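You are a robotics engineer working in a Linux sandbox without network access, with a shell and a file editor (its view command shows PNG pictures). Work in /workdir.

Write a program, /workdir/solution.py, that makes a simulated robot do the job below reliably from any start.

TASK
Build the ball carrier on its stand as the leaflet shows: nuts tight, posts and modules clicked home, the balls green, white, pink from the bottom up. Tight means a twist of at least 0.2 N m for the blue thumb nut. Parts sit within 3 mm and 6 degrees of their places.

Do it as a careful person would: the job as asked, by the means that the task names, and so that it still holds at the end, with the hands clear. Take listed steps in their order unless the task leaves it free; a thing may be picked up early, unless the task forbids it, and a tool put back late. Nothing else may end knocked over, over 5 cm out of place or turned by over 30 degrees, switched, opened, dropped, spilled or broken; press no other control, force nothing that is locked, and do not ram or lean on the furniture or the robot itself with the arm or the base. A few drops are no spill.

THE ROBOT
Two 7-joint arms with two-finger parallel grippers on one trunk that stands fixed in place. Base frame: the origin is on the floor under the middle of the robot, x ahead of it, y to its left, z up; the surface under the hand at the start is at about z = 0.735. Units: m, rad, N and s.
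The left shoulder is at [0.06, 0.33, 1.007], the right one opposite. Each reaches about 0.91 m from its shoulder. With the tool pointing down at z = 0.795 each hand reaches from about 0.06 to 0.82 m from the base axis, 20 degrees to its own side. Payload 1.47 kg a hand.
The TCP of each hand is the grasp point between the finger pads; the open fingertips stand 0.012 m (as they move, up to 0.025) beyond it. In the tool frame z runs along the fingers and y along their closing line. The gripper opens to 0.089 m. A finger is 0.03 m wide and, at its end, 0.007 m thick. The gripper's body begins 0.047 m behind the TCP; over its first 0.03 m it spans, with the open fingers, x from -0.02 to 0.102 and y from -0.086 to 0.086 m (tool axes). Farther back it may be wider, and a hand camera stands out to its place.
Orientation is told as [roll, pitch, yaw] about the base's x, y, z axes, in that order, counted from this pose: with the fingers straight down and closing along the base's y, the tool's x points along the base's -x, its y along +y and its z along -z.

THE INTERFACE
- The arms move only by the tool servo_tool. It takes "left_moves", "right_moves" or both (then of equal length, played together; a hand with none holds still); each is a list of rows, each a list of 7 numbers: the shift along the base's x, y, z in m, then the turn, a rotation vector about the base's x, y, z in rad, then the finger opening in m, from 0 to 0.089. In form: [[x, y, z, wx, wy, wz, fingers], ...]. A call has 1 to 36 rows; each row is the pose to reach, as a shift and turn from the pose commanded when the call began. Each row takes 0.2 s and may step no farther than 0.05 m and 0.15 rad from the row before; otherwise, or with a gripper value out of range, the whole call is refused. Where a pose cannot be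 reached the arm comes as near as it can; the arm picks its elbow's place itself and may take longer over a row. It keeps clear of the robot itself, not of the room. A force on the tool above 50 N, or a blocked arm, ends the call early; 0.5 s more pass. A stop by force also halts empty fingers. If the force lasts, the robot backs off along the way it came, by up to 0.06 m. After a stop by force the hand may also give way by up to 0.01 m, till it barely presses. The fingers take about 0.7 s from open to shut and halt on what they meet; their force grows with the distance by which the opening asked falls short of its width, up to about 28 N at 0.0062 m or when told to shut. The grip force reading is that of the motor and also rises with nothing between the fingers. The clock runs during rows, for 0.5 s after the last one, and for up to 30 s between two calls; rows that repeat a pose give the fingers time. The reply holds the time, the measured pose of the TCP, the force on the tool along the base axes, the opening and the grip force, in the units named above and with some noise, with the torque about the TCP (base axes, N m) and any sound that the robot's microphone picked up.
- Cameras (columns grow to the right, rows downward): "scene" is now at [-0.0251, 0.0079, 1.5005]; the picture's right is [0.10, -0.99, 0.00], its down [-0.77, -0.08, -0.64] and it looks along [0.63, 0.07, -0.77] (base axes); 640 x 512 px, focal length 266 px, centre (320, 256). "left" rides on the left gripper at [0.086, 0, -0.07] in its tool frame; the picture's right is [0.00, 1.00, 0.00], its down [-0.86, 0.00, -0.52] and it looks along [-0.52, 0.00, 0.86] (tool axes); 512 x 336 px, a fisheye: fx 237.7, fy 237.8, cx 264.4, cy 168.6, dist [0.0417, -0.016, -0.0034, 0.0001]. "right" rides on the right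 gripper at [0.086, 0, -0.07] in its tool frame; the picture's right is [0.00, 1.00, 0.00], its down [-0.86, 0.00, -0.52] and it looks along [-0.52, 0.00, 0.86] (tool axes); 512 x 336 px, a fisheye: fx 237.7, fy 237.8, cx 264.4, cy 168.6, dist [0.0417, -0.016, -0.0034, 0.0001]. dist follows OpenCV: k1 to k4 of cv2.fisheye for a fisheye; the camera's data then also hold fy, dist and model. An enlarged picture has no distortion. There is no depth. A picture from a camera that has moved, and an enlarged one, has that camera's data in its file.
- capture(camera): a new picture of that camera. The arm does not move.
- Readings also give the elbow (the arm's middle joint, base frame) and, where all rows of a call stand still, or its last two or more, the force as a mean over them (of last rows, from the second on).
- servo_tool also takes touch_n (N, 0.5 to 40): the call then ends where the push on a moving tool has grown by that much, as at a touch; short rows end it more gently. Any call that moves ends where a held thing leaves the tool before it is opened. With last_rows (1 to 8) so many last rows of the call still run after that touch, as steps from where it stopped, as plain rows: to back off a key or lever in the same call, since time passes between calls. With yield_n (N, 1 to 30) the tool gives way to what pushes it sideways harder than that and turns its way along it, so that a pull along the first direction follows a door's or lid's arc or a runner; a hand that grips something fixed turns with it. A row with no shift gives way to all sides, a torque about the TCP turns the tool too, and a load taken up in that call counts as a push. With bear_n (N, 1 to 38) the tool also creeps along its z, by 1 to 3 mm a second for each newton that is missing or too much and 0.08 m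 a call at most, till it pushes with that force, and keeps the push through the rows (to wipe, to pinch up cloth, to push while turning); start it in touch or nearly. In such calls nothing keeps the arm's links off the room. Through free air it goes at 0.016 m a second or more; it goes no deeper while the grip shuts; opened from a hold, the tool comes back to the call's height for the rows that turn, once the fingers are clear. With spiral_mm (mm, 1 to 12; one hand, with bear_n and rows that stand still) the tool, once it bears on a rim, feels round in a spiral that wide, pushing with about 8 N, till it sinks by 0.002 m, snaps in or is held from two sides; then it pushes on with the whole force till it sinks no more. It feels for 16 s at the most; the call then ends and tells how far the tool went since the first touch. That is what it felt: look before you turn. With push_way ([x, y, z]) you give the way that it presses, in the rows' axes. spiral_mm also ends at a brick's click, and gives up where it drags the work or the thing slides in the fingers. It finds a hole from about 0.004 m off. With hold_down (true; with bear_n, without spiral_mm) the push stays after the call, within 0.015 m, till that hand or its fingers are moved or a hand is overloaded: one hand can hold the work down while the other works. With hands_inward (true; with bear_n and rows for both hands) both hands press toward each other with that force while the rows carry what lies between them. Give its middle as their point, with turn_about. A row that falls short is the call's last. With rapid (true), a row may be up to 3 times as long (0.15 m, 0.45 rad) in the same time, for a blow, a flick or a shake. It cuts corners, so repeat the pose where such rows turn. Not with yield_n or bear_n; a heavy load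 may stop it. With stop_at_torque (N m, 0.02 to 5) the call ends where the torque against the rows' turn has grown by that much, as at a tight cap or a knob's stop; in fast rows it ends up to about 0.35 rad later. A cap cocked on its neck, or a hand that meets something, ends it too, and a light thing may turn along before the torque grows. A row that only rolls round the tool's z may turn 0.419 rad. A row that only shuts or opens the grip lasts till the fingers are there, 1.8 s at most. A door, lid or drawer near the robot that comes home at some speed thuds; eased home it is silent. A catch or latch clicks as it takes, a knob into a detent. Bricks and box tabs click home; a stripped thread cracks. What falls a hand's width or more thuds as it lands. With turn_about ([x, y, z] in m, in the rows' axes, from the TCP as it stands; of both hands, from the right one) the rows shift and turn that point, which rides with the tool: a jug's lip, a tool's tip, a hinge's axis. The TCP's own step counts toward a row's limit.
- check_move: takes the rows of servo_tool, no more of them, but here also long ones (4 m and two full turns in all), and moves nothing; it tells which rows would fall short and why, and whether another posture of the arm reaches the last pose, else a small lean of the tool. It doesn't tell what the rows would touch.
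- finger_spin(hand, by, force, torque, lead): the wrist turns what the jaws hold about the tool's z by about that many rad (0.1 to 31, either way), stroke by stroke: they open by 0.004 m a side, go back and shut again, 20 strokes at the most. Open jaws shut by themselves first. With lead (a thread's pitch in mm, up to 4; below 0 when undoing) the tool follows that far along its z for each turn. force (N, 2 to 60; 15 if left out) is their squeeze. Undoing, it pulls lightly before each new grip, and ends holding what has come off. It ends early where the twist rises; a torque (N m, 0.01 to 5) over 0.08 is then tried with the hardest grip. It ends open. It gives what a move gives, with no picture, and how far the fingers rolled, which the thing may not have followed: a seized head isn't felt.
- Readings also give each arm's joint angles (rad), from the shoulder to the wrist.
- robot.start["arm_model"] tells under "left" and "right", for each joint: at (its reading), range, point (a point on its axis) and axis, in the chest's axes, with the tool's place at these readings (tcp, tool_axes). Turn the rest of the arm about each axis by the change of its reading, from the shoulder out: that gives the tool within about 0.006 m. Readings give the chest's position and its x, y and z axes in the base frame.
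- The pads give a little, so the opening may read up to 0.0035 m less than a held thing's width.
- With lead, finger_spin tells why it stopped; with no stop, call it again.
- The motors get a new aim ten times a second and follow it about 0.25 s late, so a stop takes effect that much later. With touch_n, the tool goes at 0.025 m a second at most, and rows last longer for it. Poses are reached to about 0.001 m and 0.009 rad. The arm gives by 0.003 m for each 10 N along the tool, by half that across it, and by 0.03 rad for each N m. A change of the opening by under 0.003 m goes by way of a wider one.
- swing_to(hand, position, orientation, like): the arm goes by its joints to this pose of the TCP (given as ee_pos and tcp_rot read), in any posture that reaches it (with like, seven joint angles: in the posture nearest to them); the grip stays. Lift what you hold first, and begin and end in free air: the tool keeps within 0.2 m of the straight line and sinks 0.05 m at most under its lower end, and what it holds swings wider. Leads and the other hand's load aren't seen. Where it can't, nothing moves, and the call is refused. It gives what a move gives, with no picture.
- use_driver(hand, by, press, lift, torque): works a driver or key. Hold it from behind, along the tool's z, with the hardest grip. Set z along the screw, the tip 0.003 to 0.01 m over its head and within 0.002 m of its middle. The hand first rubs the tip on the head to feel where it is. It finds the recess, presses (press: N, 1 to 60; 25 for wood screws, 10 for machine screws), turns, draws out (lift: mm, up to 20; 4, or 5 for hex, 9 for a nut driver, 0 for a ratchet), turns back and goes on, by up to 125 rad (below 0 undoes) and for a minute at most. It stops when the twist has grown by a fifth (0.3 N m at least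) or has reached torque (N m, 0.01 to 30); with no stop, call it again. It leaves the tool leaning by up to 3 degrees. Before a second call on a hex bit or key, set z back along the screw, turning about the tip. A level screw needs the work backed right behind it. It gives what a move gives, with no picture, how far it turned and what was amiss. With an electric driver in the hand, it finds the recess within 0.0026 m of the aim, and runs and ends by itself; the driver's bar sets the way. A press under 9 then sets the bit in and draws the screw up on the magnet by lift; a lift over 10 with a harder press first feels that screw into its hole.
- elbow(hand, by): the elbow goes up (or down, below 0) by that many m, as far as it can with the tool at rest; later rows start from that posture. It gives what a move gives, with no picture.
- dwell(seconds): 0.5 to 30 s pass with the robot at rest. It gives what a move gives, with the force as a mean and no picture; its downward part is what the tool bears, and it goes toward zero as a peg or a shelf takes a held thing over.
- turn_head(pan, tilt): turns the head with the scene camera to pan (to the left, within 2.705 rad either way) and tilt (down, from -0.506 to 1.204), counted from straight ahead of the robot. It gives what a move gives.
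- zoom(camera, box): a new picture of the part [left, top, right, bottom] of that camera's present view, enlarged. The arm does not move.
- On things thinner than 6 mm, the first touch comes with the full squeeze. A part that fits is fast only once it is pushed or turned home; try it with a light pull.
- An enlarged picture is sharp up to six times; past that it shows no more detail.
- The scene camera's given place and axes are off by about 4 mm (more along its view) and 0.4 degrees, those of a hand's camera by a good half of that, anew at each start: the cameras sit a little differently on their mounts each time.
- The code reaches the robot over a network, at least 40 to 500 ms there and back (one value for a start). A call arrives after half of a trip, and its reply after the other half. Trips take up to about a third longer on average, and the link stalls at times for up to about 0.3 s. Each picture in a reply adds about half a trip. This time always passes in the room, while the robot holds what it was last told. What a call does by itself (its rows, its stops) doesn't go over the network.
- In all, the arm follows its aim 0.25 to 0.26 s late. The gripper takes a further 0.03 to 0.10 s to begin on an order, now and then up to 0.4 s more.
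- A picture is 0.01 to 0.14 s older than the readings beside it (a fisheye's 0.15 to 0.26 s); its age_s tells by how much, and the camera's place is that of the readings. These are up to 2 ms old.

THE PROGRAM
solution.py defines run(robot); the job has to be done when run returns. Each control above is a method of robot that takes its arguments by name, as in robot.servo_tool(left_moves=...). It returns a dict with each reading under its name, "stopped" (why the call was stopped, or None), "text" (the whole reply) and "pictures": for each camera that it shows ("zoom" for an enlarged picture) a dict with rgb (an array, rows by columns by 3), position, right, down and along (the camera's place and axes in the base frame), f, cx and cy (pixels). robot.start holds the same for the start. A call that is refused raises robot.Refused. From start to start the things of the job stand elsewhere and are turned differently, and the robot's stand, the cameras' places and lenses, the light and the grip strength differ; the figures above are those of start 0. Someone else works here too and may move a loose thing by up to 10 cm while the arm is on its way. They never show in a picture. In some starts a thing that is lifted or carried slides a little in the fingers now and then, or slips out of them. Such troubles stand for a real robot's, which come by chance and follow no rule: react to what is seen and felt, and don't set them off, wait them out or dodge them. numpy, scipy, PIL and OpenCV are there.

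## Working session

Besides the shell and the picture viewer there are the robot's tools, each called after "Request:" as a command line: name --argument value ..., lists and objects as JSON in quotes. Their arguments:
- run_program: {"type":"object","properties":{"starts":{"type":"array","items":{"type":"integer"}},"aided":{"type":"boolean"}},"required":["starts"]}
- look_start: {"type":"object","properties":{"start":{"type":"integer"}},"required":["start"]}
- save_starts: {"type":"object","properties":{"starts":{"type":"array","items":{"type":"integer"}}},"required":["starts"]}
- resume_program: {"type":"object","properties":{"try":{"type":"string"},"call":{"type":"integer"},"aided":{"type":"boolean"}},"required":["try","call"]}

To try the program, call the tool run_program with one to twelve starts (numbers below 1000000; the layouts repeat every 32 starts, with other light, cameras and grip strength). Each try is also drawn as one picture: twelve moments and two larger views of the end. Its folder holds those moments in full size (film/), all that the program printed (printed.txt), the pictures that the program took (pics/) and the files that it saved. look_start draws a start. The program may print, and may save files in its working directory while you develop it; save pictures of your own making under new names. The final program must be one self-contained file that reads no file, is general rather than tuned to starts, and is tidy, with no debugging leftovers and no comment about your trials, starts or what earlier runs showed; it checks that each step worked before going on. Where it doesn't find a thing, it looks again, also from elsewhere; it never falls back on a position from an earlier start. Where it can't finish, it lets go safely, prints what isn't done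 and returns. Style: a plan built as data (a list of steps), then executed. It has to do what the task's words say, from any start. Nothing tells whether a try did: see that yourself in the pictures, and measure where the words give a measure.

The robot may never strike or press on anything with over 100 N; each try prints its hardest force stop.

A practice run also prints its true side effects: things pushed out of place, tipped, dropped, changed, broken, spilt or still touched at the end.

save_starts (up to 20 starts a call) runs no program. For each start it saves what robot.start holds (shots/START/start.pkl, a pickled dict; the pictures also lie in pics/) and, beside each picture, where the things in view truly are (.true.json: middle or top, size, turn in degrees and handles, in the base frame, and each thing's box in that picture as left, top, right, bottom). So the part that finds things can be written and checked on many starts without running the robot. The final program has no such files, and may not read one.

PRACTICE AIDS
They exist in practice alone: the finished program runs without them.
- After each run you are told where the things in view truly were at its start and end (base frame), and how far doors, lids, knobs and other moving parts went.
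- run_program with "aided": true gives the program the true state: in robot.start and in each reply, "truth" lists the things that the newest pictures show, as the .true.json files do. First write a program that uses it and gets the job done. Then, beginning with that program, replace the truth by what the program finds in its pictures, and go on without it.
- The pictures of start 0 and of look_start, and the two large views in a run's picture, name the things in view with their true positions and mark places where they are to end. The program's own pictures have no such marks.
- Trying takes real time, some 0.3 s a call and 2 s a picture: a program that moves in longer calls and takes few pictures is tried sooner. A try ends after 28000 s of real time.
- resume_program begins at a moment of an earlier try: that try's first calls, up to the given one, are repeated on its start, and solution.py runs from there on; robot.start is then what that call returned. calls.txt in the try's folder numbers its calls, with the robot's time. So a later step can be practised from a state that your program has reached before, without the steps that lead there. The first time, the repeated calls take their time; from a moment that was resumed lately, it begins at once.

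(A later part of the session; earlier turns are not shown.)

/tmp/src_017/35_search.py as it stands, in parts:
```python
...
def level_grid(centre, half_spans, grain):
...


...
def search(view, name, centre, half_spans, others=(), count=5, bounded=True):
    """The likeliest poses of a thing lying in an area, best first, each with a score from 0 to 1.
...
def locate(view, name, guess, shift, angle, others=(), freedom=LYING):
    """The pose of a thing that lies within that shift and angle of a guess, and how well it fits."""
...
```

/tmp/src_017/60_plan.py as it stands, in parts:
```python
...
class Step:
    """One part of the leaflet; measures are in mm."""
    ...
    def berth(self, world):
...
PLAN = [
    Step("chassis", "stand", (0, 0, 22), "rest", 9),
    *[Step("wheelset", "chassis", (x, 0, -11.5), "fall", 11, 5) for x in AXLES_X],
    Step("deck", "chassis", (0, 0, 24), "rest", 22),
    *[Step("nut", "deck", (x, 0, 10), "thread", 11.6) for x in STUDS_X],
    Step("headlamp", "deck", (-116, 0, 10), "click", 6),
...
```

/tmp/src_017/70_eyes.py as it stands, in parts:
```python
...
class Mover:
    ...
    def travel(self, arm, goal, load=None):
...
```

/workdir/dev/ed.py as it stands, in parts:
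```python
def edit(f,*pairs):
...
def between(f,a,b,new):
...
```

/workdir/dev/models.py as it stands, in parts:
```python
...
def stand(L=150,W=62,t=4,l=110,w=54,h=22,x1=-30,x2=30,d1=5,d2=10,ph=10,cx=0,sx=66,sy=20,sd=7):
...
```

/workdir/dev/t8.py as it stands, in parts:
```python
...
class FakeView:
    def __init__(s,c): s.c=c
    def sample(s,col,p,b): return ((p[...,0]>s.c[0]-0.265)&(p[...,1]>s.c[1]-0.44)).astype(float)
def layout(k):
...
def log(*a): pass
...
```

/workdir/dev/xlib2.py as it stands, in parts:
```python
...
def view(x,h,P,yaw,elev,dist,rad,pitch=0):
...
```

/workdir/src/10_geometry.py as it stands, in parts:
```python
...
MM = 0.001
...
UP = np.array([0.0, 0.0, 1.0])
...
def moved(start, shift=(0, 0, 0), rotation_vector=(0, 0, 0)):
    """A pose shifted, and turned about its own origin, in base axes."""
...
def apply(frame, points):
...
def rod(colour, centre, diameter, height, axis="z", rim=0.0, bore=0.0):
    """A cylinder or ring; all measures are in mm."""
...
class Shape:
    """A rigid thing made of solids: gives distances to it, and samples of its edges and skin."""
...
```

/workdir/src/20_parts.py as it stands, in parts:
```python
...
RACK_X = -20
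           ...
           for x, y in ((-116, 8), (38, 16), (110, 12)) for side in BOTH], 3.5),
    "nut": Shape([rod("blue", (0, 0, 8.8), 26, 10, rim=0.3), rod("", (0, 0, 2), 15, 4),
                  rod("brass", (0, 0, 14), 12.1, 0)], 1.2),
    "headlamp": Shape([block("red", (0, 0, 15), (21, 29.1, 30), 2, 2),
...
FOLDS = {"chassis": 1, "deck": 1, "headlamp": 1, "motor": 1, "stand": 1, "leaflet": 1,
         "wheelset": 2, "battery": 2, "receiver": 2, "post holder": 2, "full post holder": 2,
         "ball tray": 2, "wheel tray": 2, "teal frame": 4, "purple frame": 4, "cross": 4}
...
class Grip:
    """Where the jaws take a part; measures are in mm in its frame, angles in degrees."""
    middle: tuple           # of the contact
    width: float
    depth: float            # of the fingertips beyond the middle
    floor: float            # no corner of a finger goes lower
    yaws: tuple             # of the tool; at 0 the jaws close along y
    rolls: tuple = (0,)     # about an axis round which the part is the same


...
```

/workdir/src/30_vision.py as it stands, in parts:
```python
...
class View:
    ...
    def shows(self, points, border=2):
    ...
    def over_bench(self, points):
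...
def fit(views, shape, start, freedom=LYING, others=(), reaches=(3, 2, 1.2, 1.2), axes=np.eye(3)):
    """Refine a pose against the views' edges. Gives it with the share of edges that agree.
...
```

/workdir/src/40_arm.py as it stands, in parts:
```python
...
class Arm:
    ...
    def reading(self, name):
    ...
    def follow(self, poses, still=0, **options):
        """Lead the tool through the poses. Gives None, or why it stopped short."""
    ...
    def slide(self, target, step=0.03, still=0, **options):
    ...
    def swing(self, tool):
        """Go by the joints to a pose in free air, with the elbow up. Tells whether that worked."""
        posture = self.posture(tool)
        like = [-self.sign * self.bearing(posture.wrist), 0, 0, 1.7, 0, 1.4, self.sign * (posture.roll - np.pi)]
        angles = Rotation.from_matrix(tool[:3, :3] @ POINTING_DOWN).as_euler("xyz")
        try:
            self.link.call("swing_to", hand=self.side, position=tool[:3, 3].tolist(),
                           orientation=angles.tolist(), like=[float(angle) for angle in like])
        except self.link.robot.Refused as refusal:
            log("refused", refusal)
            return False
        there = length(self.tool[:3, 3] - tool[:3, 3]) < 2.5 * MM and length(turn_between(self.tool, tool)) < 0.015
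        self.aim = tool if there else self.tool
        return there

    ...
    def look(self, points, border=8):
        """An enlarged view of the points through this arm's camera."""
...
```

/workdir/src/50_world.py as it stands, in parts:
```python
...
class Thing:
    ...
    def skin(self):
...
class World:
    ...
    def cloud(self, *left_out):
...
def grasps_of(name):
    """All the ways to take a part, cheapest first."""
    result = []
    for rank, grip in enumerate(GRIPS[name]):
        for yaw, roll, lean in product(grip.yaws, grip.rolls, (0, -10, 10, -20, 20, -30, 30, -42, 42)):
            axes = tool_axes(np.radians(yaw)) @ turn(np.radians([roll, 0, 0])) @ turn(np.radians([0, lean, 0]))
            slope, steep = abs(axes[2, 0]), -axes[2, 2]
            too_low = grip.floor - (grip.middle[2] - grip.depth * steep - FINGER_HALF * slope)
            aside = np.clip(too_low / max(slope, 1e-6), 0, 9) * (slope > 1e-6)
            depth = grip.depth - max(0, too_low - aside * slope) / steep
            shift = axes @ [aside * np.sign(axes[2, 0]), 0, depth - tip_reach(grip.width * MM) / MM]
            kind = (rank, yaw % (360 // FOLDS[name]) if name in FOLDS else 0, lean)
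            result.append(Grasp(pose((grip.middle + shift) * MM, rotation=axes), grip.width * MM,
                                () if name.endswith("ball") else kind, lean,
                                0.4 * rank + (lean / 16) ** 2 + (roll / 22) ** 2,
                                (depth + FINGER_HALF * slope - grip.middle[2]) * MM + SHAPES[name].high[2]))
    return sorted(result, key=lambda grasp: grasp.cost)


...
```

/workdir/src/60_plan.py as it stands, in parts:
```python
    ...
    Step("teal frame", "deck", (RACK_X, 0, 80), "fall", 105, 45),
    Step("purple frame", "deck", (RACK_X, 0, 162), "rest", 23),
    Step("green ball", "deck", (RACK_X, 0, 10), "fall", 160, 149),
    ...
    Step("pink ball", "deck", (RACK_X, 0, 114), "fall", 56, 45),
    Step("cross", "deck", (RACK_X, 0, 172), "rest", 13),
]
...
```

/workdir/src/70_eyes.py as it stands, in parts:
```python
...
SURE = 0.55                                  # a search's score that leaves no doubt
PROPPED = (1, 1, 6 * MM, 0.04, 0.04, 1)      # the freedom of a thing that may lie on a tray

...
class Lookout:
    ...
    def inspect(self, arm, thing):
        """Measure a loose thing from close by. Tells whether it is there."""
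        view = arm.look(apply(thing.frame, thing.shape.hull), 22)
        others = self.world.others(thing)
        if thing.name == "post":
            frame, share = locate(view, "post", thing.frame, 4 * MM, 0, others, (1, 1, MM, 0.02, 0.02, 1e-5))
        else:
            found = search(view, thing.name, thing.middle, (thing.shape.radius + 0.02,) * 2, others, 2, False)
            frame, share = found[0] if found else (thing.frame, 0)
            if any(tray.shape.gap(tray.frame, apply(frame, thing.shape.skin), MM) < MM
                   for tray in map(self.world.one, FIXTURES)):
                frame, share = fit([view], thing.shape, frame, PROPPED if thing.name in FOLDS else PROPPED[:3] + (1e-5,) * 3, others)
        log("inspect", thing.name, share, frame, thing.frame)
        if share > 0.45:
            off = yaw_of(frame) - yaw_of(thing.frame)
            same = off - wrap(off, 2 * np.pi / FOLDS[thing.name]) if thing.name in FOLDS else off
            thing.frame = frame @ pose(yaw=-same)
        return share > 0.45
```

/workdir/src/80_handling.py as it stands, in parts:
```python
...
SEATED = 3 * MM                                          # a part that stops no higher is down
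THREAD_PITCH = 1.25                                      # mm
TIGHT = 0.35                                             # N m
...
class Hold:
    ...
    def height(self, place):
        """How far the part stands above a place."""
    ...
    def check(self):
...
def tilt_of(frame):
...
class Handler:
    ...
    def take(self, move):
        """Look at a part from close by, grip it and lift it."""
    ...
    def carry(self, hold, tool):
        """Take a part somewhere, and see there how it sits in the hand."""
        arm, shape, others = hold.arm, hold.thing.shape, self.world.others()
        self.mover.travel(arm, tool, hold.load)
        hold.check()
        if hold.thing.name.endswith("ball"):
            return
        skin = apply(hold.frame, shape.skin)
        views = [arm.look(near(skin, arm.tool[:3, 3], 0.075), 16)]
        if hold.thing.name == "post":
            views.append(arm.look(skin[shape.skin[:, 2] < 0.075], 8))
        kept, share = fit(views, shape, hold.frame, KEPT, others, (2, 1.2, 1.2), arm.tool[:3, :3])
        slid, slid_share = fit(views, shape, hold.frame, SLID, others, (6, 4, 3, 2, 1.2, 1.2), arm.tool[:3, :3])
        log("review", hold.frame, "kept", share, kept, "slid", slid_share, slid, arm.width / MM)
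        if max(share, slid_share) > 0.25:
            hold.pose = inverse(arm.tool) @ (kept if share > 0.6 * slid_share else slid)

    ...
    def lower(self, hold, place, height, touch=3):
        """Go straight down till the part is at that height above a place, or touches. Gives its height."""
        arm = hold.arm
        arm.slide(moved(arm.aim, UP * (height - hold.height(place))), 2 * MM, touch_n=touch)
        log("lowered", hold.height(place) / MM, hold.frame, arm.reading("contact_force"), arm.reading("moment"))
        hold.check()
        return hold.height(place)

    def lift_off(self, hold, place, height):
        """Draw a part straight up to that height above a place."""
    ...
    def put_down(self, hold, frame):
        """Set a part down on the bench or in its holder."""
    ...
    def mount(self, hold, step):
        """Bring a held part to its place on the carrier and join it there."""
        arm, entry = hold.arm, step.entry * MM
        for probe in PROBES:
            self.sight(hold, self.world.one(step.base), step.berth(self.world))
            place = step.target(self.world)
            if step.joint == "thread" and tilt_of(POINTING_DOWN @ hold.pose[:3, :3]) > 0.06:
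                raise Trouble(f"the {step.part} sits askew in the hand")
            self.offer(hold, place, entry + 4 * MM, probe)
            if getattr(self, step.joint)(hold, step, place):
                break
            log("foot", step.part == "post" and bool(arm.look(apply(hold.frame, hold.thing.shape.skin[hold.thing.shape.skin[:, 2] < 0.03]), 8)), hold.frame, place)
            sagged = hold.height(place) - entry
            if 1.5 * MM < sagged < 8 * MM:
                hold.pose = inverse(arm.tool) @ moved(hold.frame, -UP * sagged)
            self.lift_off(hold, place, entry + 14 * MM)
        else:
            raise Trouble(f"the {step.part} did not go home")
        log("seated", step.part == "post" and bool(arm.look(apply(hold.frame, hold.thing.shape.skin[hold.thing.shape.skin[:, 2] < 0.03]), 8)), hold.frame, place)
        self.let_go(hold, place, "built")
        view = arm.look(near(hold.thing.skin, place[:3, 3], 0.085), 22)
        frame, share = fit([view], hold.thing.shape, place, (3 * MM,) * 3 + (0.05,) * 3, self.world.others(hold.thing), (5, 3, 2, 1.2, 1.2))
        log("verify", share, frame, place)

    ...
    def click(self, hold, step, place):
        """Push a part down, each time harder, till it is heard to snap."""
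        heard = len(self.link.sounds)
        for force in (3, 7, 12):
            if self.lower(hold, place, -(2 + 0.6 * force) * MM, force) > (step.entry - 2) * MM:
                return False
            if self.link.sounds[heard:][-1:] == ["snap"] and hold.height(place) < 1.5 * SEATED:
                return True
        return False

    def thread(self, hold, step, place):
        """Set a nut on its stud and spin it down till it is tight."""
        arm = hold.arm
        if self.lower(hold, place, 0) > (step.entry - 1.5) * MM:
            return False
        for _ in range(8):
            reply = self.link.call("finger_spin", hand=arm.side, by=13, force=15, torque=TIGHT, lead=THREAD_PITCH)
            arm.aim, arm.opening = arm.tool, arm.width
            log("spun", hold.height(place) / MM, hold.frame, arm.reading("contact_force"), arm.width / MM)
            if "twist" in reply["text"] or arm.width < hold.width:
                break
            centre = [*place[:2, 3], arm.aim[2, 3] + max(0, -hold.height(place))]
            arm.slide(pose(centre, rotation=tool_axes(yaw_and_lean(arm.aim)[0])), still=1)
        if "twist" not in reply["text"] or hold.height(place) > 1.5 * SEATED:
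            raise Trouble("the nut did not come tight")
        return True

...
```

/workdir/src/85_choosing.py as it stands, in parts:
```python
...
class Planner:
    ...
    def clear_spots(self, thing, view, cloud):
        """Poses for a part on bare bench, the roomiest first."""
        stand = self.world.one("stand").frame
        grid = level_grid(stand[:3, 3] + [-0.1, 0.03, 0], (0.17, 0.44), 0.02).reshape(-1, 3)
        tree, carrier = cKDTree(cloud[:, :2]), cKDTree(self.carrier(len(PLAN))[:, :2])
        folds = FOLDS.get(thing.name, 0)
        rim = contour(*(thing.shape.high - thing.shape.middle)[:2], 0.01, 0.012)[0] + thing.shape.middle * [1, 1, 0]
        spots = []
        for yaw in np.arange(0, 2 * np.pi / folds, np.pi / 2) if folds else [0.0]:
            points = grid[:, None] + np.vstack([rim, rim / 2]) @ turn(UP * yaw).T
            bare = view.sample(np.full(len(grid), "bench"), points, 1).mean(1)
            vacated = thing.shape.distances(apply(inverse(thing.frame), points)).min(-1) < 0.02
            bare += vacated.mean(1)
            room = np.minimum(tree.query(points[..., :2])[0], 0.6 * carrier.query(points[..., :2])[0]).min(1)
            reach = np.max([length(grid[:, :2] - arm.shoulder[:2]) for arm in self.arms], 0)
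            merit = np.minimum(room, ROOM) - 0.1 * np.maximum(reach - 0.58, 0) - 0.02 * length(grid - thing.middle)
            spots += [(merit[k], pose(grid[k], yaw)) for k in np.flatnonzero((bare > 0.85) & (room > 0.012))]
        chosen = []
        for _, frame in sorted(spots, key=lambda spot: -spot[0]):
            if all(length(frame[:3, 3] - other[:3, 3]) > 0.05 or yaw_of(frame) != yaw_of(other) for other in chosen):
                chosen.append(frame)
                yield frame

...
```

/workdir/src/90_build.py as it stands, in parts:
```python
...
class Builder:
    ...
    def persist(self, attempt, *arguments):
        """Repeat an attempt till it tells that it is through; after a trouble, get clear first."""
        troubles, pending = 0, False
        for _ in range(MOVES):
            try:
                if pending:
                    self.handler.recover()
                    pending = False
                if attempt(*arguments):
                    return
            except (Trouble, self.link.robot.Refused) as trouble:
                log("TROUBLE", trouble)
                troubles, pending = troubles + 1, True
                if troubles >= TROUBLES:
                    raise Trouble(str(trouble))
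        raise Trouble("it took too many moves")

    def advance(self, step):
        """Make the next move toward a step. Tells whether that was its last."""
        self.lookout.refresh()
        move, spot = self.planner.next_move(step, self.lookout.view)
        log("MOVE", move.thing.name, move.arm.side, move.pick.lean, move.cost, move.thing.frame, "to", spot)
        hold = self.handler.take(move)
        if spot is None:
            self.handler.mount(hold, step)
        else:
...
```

```bash
cd /workdir && grep -B8 -A6 pop runs/017_start13/log.txt | grep -v doubt | cut -c1-200; echo; grep -B5 -A4 pop runs/013_start11/log.txt | grep -v doubt | cut -c1-200; python dev/pic.py 017_start11 3 0.8 662 668 648; grep -E "^66[3-7] " runs/017_start11/arms.txt | cut -c1-90
```

```text
586 t1246    > servo_tool stopped in row 3 (right hand): TOUCH
586 t1246 lowered 33.81 [628.2 -162.4 48.9 y135.4 t-0.1,1.4] (-1.50 -0.70 -3.50) (-0.08 0.43 0.04)
590 t1248 review [629.6 -162.4 49.1 y135.3 t0.3,1.0] kept 0.70 [630.8 -163.7 49.3 y135.5 t0.1,1.1] slid 0.65 [630.7 -162.9 46.1 y135.3 t0.8,1.1] 12.70
592 t1251    > servo_tool stopped in row 2 (right hand): TOUCH
592 t1251 above [628.8 -163.2 49.4 y135.7 t0.1,1.1] [633.0 -164.0 15.0 y135.1 t-0.1,0.1]
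593 t1252    > servo_tool stopped in row 3 (right hand): TOUCH
593 t1252 lowered 34.56 [629.1 -163.6 49.6 y135.4 t0.0,1.5] (-0.90 -1.60 -4.30) (-0.13 0.49 0.18)
597 t1255 review [630.8 -162.1 49.5 y135.2 t0.2,0.9] kept 0.72 [630.8 -162.1 49.5 y135.4 t0.1,1.0] slid 0.74 [630.9 -161.9 48.6 y135.2 t1.7,0.7] 12.30
598 t1256    > servo_tool heard: pop heard: pop
599 t1258    > servo_tool stopped in row 2 (right hand): TOUCH
599 t1258 above [630.2 -162.0 52.3 y135.2 t0.5,0.4] [631.8 -164.0 15.0 y135.1 t-0.1,0.1]
600 t1259    > servo_tool stopped in row 3 (right hand): TOUCH
600 t1259 lowered 37.31 [630.1 -161.8 52.3 y135.3 t0.5,0.5] (-2.40 -0.40 0.60) (-0.01 0.18 0.02)
604 t1262 review [636.2 -160.5 57.5 y135.3 t0.3,-0.1] kept 0.49 [637.9 -157.5 57.1 y134.5 t0.2,-0.8] slid 0.50 [637.6 -156.1 53.2 y135.3 t1.2,-1.4] 12.00
606 t1264    > servo_tool stopped in row 2 (right hand): TOUCH

289 t904    > servo_tool heard: snap / stopped in row 5 (left hand): TOUCH heard: snap
289 t904 lowered 0.14 [621.4 21.7 56.1 y-90.5 t-0.2,-0.0] (1.10 0.30 -2.00) (0.09 -0.04 0.04)
290 t919    > servo_tool the left tool went since the first touch: [0.0009, 0.0001, -0.0048] / stopped in row 6 (left hand): it sank and bears again, or is held from two sides
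290 t919 pressed -4.75 [622.1 21.8 51.2 y-89.7 t-0.2,0.5] (0.10 0.20 -0.50) (0.02 -0.05 0.01)
291 t921 pressed -5.46 [622.4 21.7 50.5 y-89.6 t-0.2,0.0] (-14.70 4.70 29.40) (0.15 0.15 0.10)
292 t924    > servo_tool heard: pop heard: pop
294 t926 verify 0.95 [622.0 22.2 56.7 y-89.1 t-0.2,-0.2] [621.7 21.8 56.0 y-90.4]
294 t926 === STEP 9 receiver real 944
297 t931 MOVE receiver left 0 0.03 [362.4 -289.0 -0.0 y0.0] to None
299 t940 inspect receiver 0.85 [361.5 -285.9 0.0 y0.4] [362.4 -289.0 -0.0 y0.0]
--
313 t966    > servo_tool heard: snap / stopped in row 3 (left hand): TOUCH heard: snap
313 t966 lowered 6.55 [621.7 23.8 86.5 y-89.3 t0.1,0.1] (-0.80 -0.60 -0.30) (0.00 0.00 0.01)
314 t969    > servo_tool the left tool went since the first touch: [-0.0001, 0.0, -0.0052] / heard: snap / stopped in row 6 (left hand): it sank and bears again, or is held from two sides heard: snap
314 t969 pressed -4.45 [621.5 22.7 75.5 y-89.4 t0.1,0.1] (0.30 0.10 0.60) (0.01 0.02 -0.03)
315 t972 pressed -4.65 [622.1 22.5 75.3 y-89.4 t-0.0,0.1] (-11.10 2.50 30.20) (0.16 0.54 0.07)
316 t974    > servo_tool heard: pop heard: pop
318 t976 verify 1.00 [622.6 22.9 81.6 y-89.1 t0.7,-0.2] [622.4 22.4 80.0 y-89.5]
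318 t976 === STEP 10 post real 995
321 t982 MOVE post right 10 0.78 [683.4 -309.8 15.0 y90.1] to None
323 t990 inspect post 0.83 [683.0 -309.6 15.0 y90.1 t-0.3,-0.1] [683.4 -309.8 15.0 y90.1]
663 servo_tool l [0.623, 0.0802, 1.0126] [-0.003, 0.0, 0.537] q [0.202, 0.527, 0.318, 1.21
664 servo_tool l [0.6234, 0.0801, 1.002] [-0.003, 0.0, 0.537] q [0.199, 0.529, 0.318, 1.24
665 servo_tool l [0.624, 0.0805, 0.9864] [-0.002, 0.0, 0.537] q [0.194, 0.529, 0.318, 1.29
666 servo_tool l [0.6241, 0.0805, 0.9867] [-0.003, 0.0, 0.537] q [0.194, 0.529, 0.318, 1.2
667 servo_tool l [0.6236, 0.0808, 1.056] [-0.003, 0.0, 0.537] q [0.222, 0.559, 0.321, 1.04
```

View /tmp/m.png

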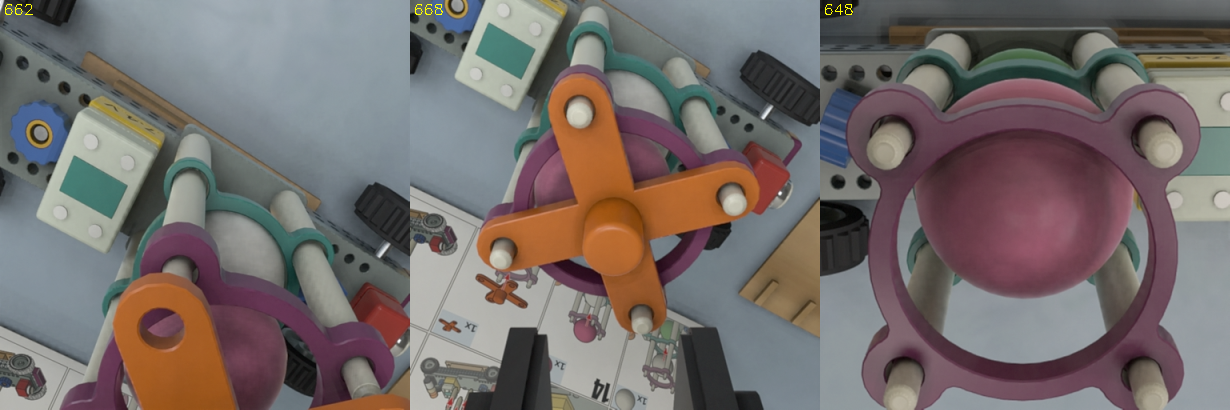

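```bash
cd /workdir && awk '$1>=545 && $1<=600' runs/017_start13/log.txt | grep -v doubt | cut -c1-170 | grep -v review | head -40; python dev/pic.py 017_start13 4 0.6 589 590 596 597; grep -h -o "heard: [a-z, ]*" runs/017*/log.txt | sort | uniq -c
```

```text
546 t1197 sight deck 0.87 [573.1 159.8 46.0 y-89.5] [573.3 160.6 46.0 y-89.5]
548 t1200 above [600.2 154.5 68.0 y-89.6 t-0.0,-0.1] [598.4 153.9 55.5 y-89.5]
549 t1202    > servo_tool heard: snap / stopped in row 9 (right hand): TOUCH heard: snap
549 t1202 lowered 5.50 [598.8 154.3 56.7 y-89.6 t-0.1,-0.2] (0.90 -0.50 -1.60) (-0.01 -0.05 -0.02)
550 t1204    > servo_tool stopped in row 5 (right hand): TOUCH
550 t1204 lowered 5.50 [598.8 154.8 56.7 y-89.6 t0.1,-0.1] (-0.50 -0.20 -0.20) (0.06 -0.08 0.02)
551 t1206    > servo_tool stopped in row 8 (right hand): TOUCH
551 t1206 lowered 5.40 [599.0 154.6 56.6 y-89.6 t0.0,-0.1] (-0.10 0.20 -0.10) (0.00 -0.02 -0.02)
552 t1206 foot True [599.0 154.6 56.6 y-89.6 t0.0,-0.1] [598.4 153.9 55.5 y-89.5]
557 t1211 sight deck 0.20 [575.0 156.9 46.0 y-90.3] [573.1 159.8 46.0 y-89.5]
557 t1211 TROUBLE the deck could not be measured
564 t1224    > servo_tool stopped in row 3 (right hand): TOUCH
564 t1224 above [630.5 -163.4 53.3 y135.2 t0.2,0.8] [633.0 -164.0 15.0 y135.1 t-0.1,0.1]
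565 t1225    > servo_tool stopped in row 4 (right hand): TOUCH
565 t1225 lowered 37.93 [631.4 -163.9 53.0 y135.1 t0.2,0.9] (-0.60 0.80 -4.40) (0.07 0.28 -0.05)
571 t1231    > servo_tool stopped in row 2 (right hand): TOUCH
571 t1231 above [631.5 -163.1 49.8 y135.2 t0.7,0.9] [633.0 -164.0 15.0 y135.1 t-0.1,0.1]
572 t1232    > servo_tool stopped in row 3 (right hand): TOUCH
572 t1232 lowered 34.82 [630.5 -162.7 49.8 y135.2 t0.5,0.7] (-0.10 0.90 -3.00) (0.14 0.29 0.00)
578 t1238    > servo_tool stopped in row 2 (right hand): TOUCH
578 t1238 above [630.8 -164.6 48.4 y135.2 t0.4,0.7] [633.0 -165.5 15.0 y135.1 t-0.1,0.1]
579 t1239    > servo_tool stopped in row 3 (right hand): TOUCH
579 t1239 lowered 33.48 [631.0 -165.1 48.5 y135.1 t0.3,0.6] (1.10 0.00 -4.60) (0.03 0.23 0.02)
585 t1244    > servo_tool stopped in row 3 (right hand): TOUCH
585 t1244 above [630.1 -163.3 50.3 y135.3 t-0.3,1.3] [633.1 -162.5 15.0 y135.1 t-0.1,0.1]
586 t1246    > servo_tool stopped in row 3 (right hand): TOUCH
586 t1246 lowered 33.81 [628.2 -162.4 48.9 y135.4 t-0.1,1.4] (-1.50 -0.70 -3.50) (-0.08 0.43 0.04)
592 t1251    > servo_tool stopped in row 2 (right hand): TOUCH
592 t1251 above [628.8 -163.2 49.4 y135.7 t0.1,1.1] [633.0 -164.0 15.0 y135.1 t-0.1,0.1]
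593 t1252    > servo_tool stopped in row 3 (right hand): TOUCH
593 t1252 lowered 34.56 [629.1 -163.6 49.6 y135.4 t0.0,1.5] (-0.90 -1.60 -4.30) (-0.13 0.49 0.18)
598 t1256    > servo_tool heard: pop heard: pop
599 t1258    > servo_tool stopped in row 2 (right hand): TOUCH
599 t1258 above [630.2 -162.0 52.3 y135.2 t0.5,0.4] [631.8 -164.0 15.0 y135.1 t-0.1,0.1]
600 t1259    > servo_tool stopped in row 3 (right hand): TOUCH
600 t1259 lowered 37.31 [630.1 -161.8 52.3 y135.3 t0.5,0.5] (-2.40 -0.40 0.60) (-0.01 0.18 0.02)
      1 heard: pop heard
      1 heard: pop, pop
      1 heard: pop, pop 
     38 heard: snap
     38 heard: snap 
      1 heard: snap heard
      1 heard: thud
      1 heard: thud 
      6 heard: thud heard
```

View /tmp/m.png

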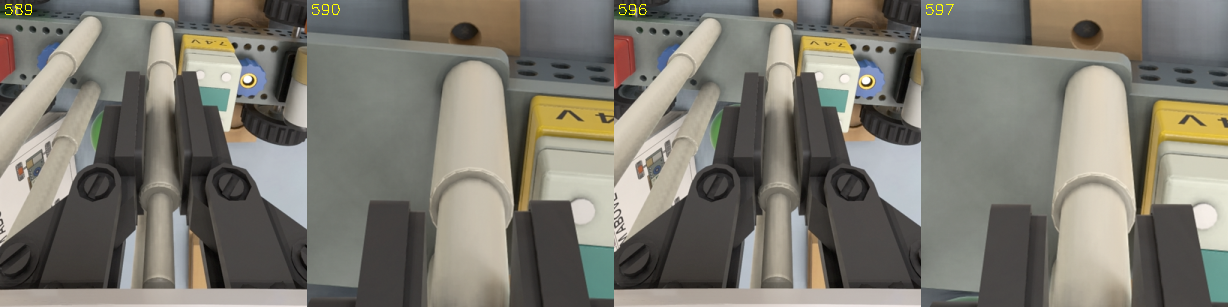

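```bash
cd /workdir && cat dev/nutstat.py; python dev/nutstat.py 017 | head -70
```

```text
import sys,re,glob,numpy as np
for f in sorted(glob.glob(f'/workdir/runs/{sys.argv[1]}_start*/log.txt')):
    step=None; out=[]
    for l in open(f):
        w=l.split()
        if w[2]=='===': step=int(w[4]); out.append(f'\n  S{step}') if step in (4,5) else None
        if step not in (4,5): continue
        F=[list(map(float,re.sub('[yt,]',' ',s).split())) for s in re.findall(r'\[([^]]*)\]',l)]
        if w[2]=='MOVE': out.append(w[4] if w[3]=='nut' else '')
        if w[2]=='sight': d=F[0]; x=-70 if step==4 else 70; P=np.array(d[:2])+x*np.array([np.cos(np.radians(d[3])),np.sin(np.radians(d[3]))])
        if w[2]=='lowered' and F[0][2]>50: out.append('%s(%.1f,%.1f)'%('*' if float(w[3])<10.1 else '',*(np.array(F[0][:2])-P))+('h%s'%w[3] if float(w[3])<11 else ''))
        if w[2]=='verify': out.append('V(%.1f,%.1f,%.1f)'%(*(np.array(F[0][:2])-P),F[0][2]-56))
        if w[2]=='TROUBLE': out.append('!')
    print(f.split('/')[-2],' '.join(out))
017_start0 
  S4 left (0.6,0.0) *(-0.6,0.1)h7.63 V(-1.6,0.9,0.4) 
  S5 left *(0.6,-0.6)h7.51 V(-0.6,1.6,-0.4)
017_start1 
  S4 left (0.2,-1.1)h10.71 (0.1,0.4) (-0.2,1.6) *(0.0,-2.2)h6.74 V(-0.5,-0.1,-0.1) 
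  S5 left (0.1,0.4) *(-0.3,-1.1)h7.60 V(-0.6,0.1,-0.2)
017_start11 
  S4 left (1.0,-0.1)h10.84 *(0.6,-1.0)h9.67 ! ! ! ! ! ! 
  S5 left *(0.3,-0.0)h7.30 V(-0.8,1.6,-0.5)
017_start13 
  S4 left (-0.2,-0.7) (1.0,0.0) (-0.1,1.8) (-0.3,-2.1)h10.83 (0.8,0.8) (1.4,-0.4) (-1.5,0.1)h10.32 (0.0,3.2) (0.5,-3.5) ! left *(-0.8,-1.0)h7.42 V(-1.7,-0.3,-0.2) 
  S5 right (0.1,-0.4) (-0.8,-0.0) (0.5,1.5) *(0.5,-1.4)h7.74 V(-2.5,0.2,0.9)
017_start17 
  S4 left (-0.1,0.1) (0.0,-0.5) (-0.1,1.2) (-0.3,-1.7) (-0.4,-0.3) (1.1,-0.3) (-0.9,0.2) (0.3,3.4) (0.2,-2.8) ! left (0.5,-0.1) (0.6,-0.2) (0.8,1.3) (0.3,-1.5) (0.1,-0.1) (1.5,0.1) (-0.4,0.2) (0.6,3.4) (0.8,-2.4) ! left (-0.0,-0.6) (0.2,-0.3) (0.8,2.0) (-0.1,-1.7) (-0.0,-0.2) (1.2,-0.6) *(-1.0,-1.6)h7.47 V(-0.5,-0.2,0.3) 
  S5 right (0.8,3.8) (0.2,11.3) ! right ! right ! right ! right ! right !
017_start2 
  S4 left (0.3,-0.5)h10.91 (-0.0,-0.3) (1.0,0.7) (0.3,-0.8) (0.3,0.5) (1.7,-0.1) (-0.5,0.2) *(1.1,3.0)h9.55 ! ! ! ! ! ! 
  S5 right ! right ! right ! right ! right ! right !
017_start3 
017_start5 
  S4 left (0.4,0.0) (-1.2,-0.5) (0.4,2.3) (0.2,-1.5) (0.6,0.0) (2.4,-0.1) *(-1.4,-1.5)h7.36 V(-1.3,-0.2,0.7) 
  S5 left ! ! ! ! ! !
017_start7 
017_start9 
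  S4 left (0.4,0.0)h10.91 (0.3,-1.1) (0.3,1.4) (0.9,-0.9) (0.3,-0.3) (1.5,-0.2) *(-1.4,-0.2)h7.11 V(-1.3,0.7,-0.1) 
  S5 right (0.6,-0.6) *(-0.5,-0.5)h7.41 V(-1.5,1.0,0.2)
```

```bash
cd /workdir && cat > /tmp/e.py <<'EOF'
exec(open('/workdir/dev/ed.py').read())
edit('20_parts.py',
 ('''    "nut": Shape([rod("blue", (0, 0, 8.8), 26, 10, rim=0.3), rod("", (0, 0, 2), 15, 4),
                  rod("brass", (0, 0, 14), 12.1, 0)], 1.2),''',
  '''    "nut": Shape([rod("blue", (0, 0, 8.8), 26.4, 10, rim=0.3), rod("", (0, 0, 2), 15, 4),
                  rod("brass", (0, 0, 14), 12.3, 0)], 1.2),'''),
 ('''    rolls: tuple = (0,)     # about an axis round which the part is the same''',
  '''    rolls: tuple = (0,)     # about an axis round which the contact is the same'''))
edit('50_world.py',
 ('''            kind = (rank, yaw % (360 // FOLDS[name]) if name in FOLDS else 0, lean)
''','''            kind = (rank, yaw % (360 // FOLDS[name]) if name in FOLDS else 0, roll * (name != "wheelset"), lean)
'''))
edit('60_plan.py',
 ('''Step("purple frame", "deck", (RACK_X, 0, 162), "rest", 23)''','''Step("purple frame", "deck", (RACK_X, 0, 162), "fall", 23, 5)'''),
 ('''Step("cross", "deck", (RACK_X, 0, 172), "rest", 13)''','''Step("cross", "deck", (RACK_X, 0, 172), "fall", 13, 5)'''))
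edit('70_eyes.py',
 ('''        else:
            found = search(view, thing.name, thing.middle''','''        elif thing.shape.radius > 0.1:
            frame, share = locate(view, thing.name, thing.frame, 7 * MM, 0.03, others)
        else:
            found = search(view, thing.name, thing.middle'''),
 ('''fit([view], thing.shape, frame, PROPPED if thing.name in FOLDS else PROPPED[:3] + (1e-5,) * 3, others)''',
  '''fit([view], thing.shape, frame, PROPPED if thing.name in FOLDS else PROPPED[:3] + (1e-5,) * 3,
                                   others, (4, 3, 2, 1.5, 1.2, 1.2))'''),
 ('''        if share > 0.45:
            off''','''        there = share > LEAST_SHARE.get(thing.name, 0.5)
        if there:
            off'''),
 ('''        return share > 0.45''','''        return there'''),
 ('''PROPPED = ''','''LEAST_SHARE = {"chassis": 0.35, "battery": 0.72}     # of its edges, that a part shows from close by
PROPPED = '''))
edit('80_handling.py',
 ('''arm.slide(moved(arm.aim, UP * (height - hold.height(place))), 2 * MM, touch_n=touch)''',
  '''drop = hold.height(place) - height
        arm.slide(moved(arm.aim, -UP * drop), max(drop / 35, 1.2 * MM), touch_n=touch)'''),
 ('''            if self.lower(hold, place, -(2 + 0.6 * force) * MM, force) > (step.entry - 2) * MM:
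                return False
            if self.link.sounds[heard:][-1:] == ["snap"] and hold.height(place) < 1.5 * SEATED:
                return True
        return False''','''            height = self.lower(hold, place, -(2 + 0.6 * force) * MM, force)
            if self.link.sounds[heard:][-1:] == ["snap"]:
                return True
            if height > (step.entry - 2) * MM:
                break
        return False'''),
 ('''        if self.lower(hold, place, 0) > (step.entry - 1.5) * MM:
            return False
''','''        if self.lower(hold, place, 0) > ENGAGED:
            arm.follow([arm.aim] * 6, bear_n=5, push_way=[0, 0, -1], spiral_mm=3)
            log("pressed", hold.height(place) / MM, hold.frame, hold.arm.reading("contact_force"))
            self.lift_off(hold, hold.frame, 2 * MM)
            if self.lower(hold, place, 0) > ENGAGED:
                return False
        self.review(hold)
        if hold.height(place) > ENGAGED + MM or tilt_of(hold.frame) > 0.08:
            return False
'''),
 ('''        arm, shape, others = hold.arm, hold.thing.shape, self.world.others()
        self.mover.travel(arm, tool, hold.load)
        hold.check()
''','''        self.mover.travel(hold.arm, tool, hold.load)
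        self.review(hold)

    def review(self, hold):
        """See how a part sits in the hand."""
        arm, shape, others = hold.arm, hold.thing.shape, self.world.others()
        hold.check()
'''),
 ('''THREAD_PITCH = ''','''ENGAGED = 8.6 * MM                                       # a nut that stops no higher has its stud in it
THREAD_PITCH = '''),
 ('''            log("foot", step.part == "post" and bool(arm.look(apply(hold.frame, hold.thing.shape.skin[hold.thing.shape.skin[:, 2] < 0.03]), 8)), hold.frame, place)
''',''),
 ('''        log("seated", step.part == "post" and bool(arm.look(apply(hold.frame, hold.thing.shape.skin[hold.thing.shape.skin[:, 2] < 0.03]), 8)), hold.frame, place)
''','''        log("seated", hold.frame, place)
'''))
edit('85_choosing.py',
 ('''        tree, carrier = cKDTree(cloud[:, :2]), cKDTree(self.carrier(len(PLAN))[:, :2])
''','''        wider = level_grid(stand[:3, 3] + [-0.1, 0.03, 0], (0.25, 0.52), 0.01)
        tree = cKDTree(np.vstack([cloud, wider[~view.over_bench(wider) & view.shows(wider)]])[:, :2])
        carrier = cKDTree(self.carrier(len(PLAN))[:, :2])
'''))
between('90_build.py','        hold = self.handler.take(move)',None,'''        goal = move.thing.frame @ move.pick.tool
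        try:
            hold = self.handler.take(move)
            goal = (step.berth(self.world).frame if spot is None else spot) @ move.place.tool
            if spot is None:
                self.handler.mount(hold, step)
            else:
                self.handler.put_down(hold, spot)
        except (Trouble, self.link.robot.Refused):
            move.arm.shunned.append(goal)
            raise
        return spot is None
''')
edit('90_build.py',('''        troubles, pending = 0, False
''','''        troubles, pending = 0, False
        for arm in self.mover.arms:
            arm.shunned.clear()
'''))
EOF
python /tmp/e.py && sed -i 's/    def sample(s,col,p,b): return/    def shows(s,p): return np.ones(p.shape[:-1],bool)\n    def over_bench(s,p): return s.sample(0,p,0)>0\n    def sample(s,col,p,b): return/' dev/t8.py && python dev/t8.py 11,3 && python dev/mk.py dev/r1.py 20
```

```text
11 <battery l0/0.0 to 427,-117> <receiver r0/0.2 to 427,-317> deck:r0/1.6 post:r10/2.4 green :r0/1.6 white :r0/1.6 pink b:r0/1.6 14s
3 <wheelset l0/0.0 to 328,-267> <teal frame l0/0.2 to 428,413> <battery l0/0.0 to 328,-47> motor:r-10/1.6 17s
```

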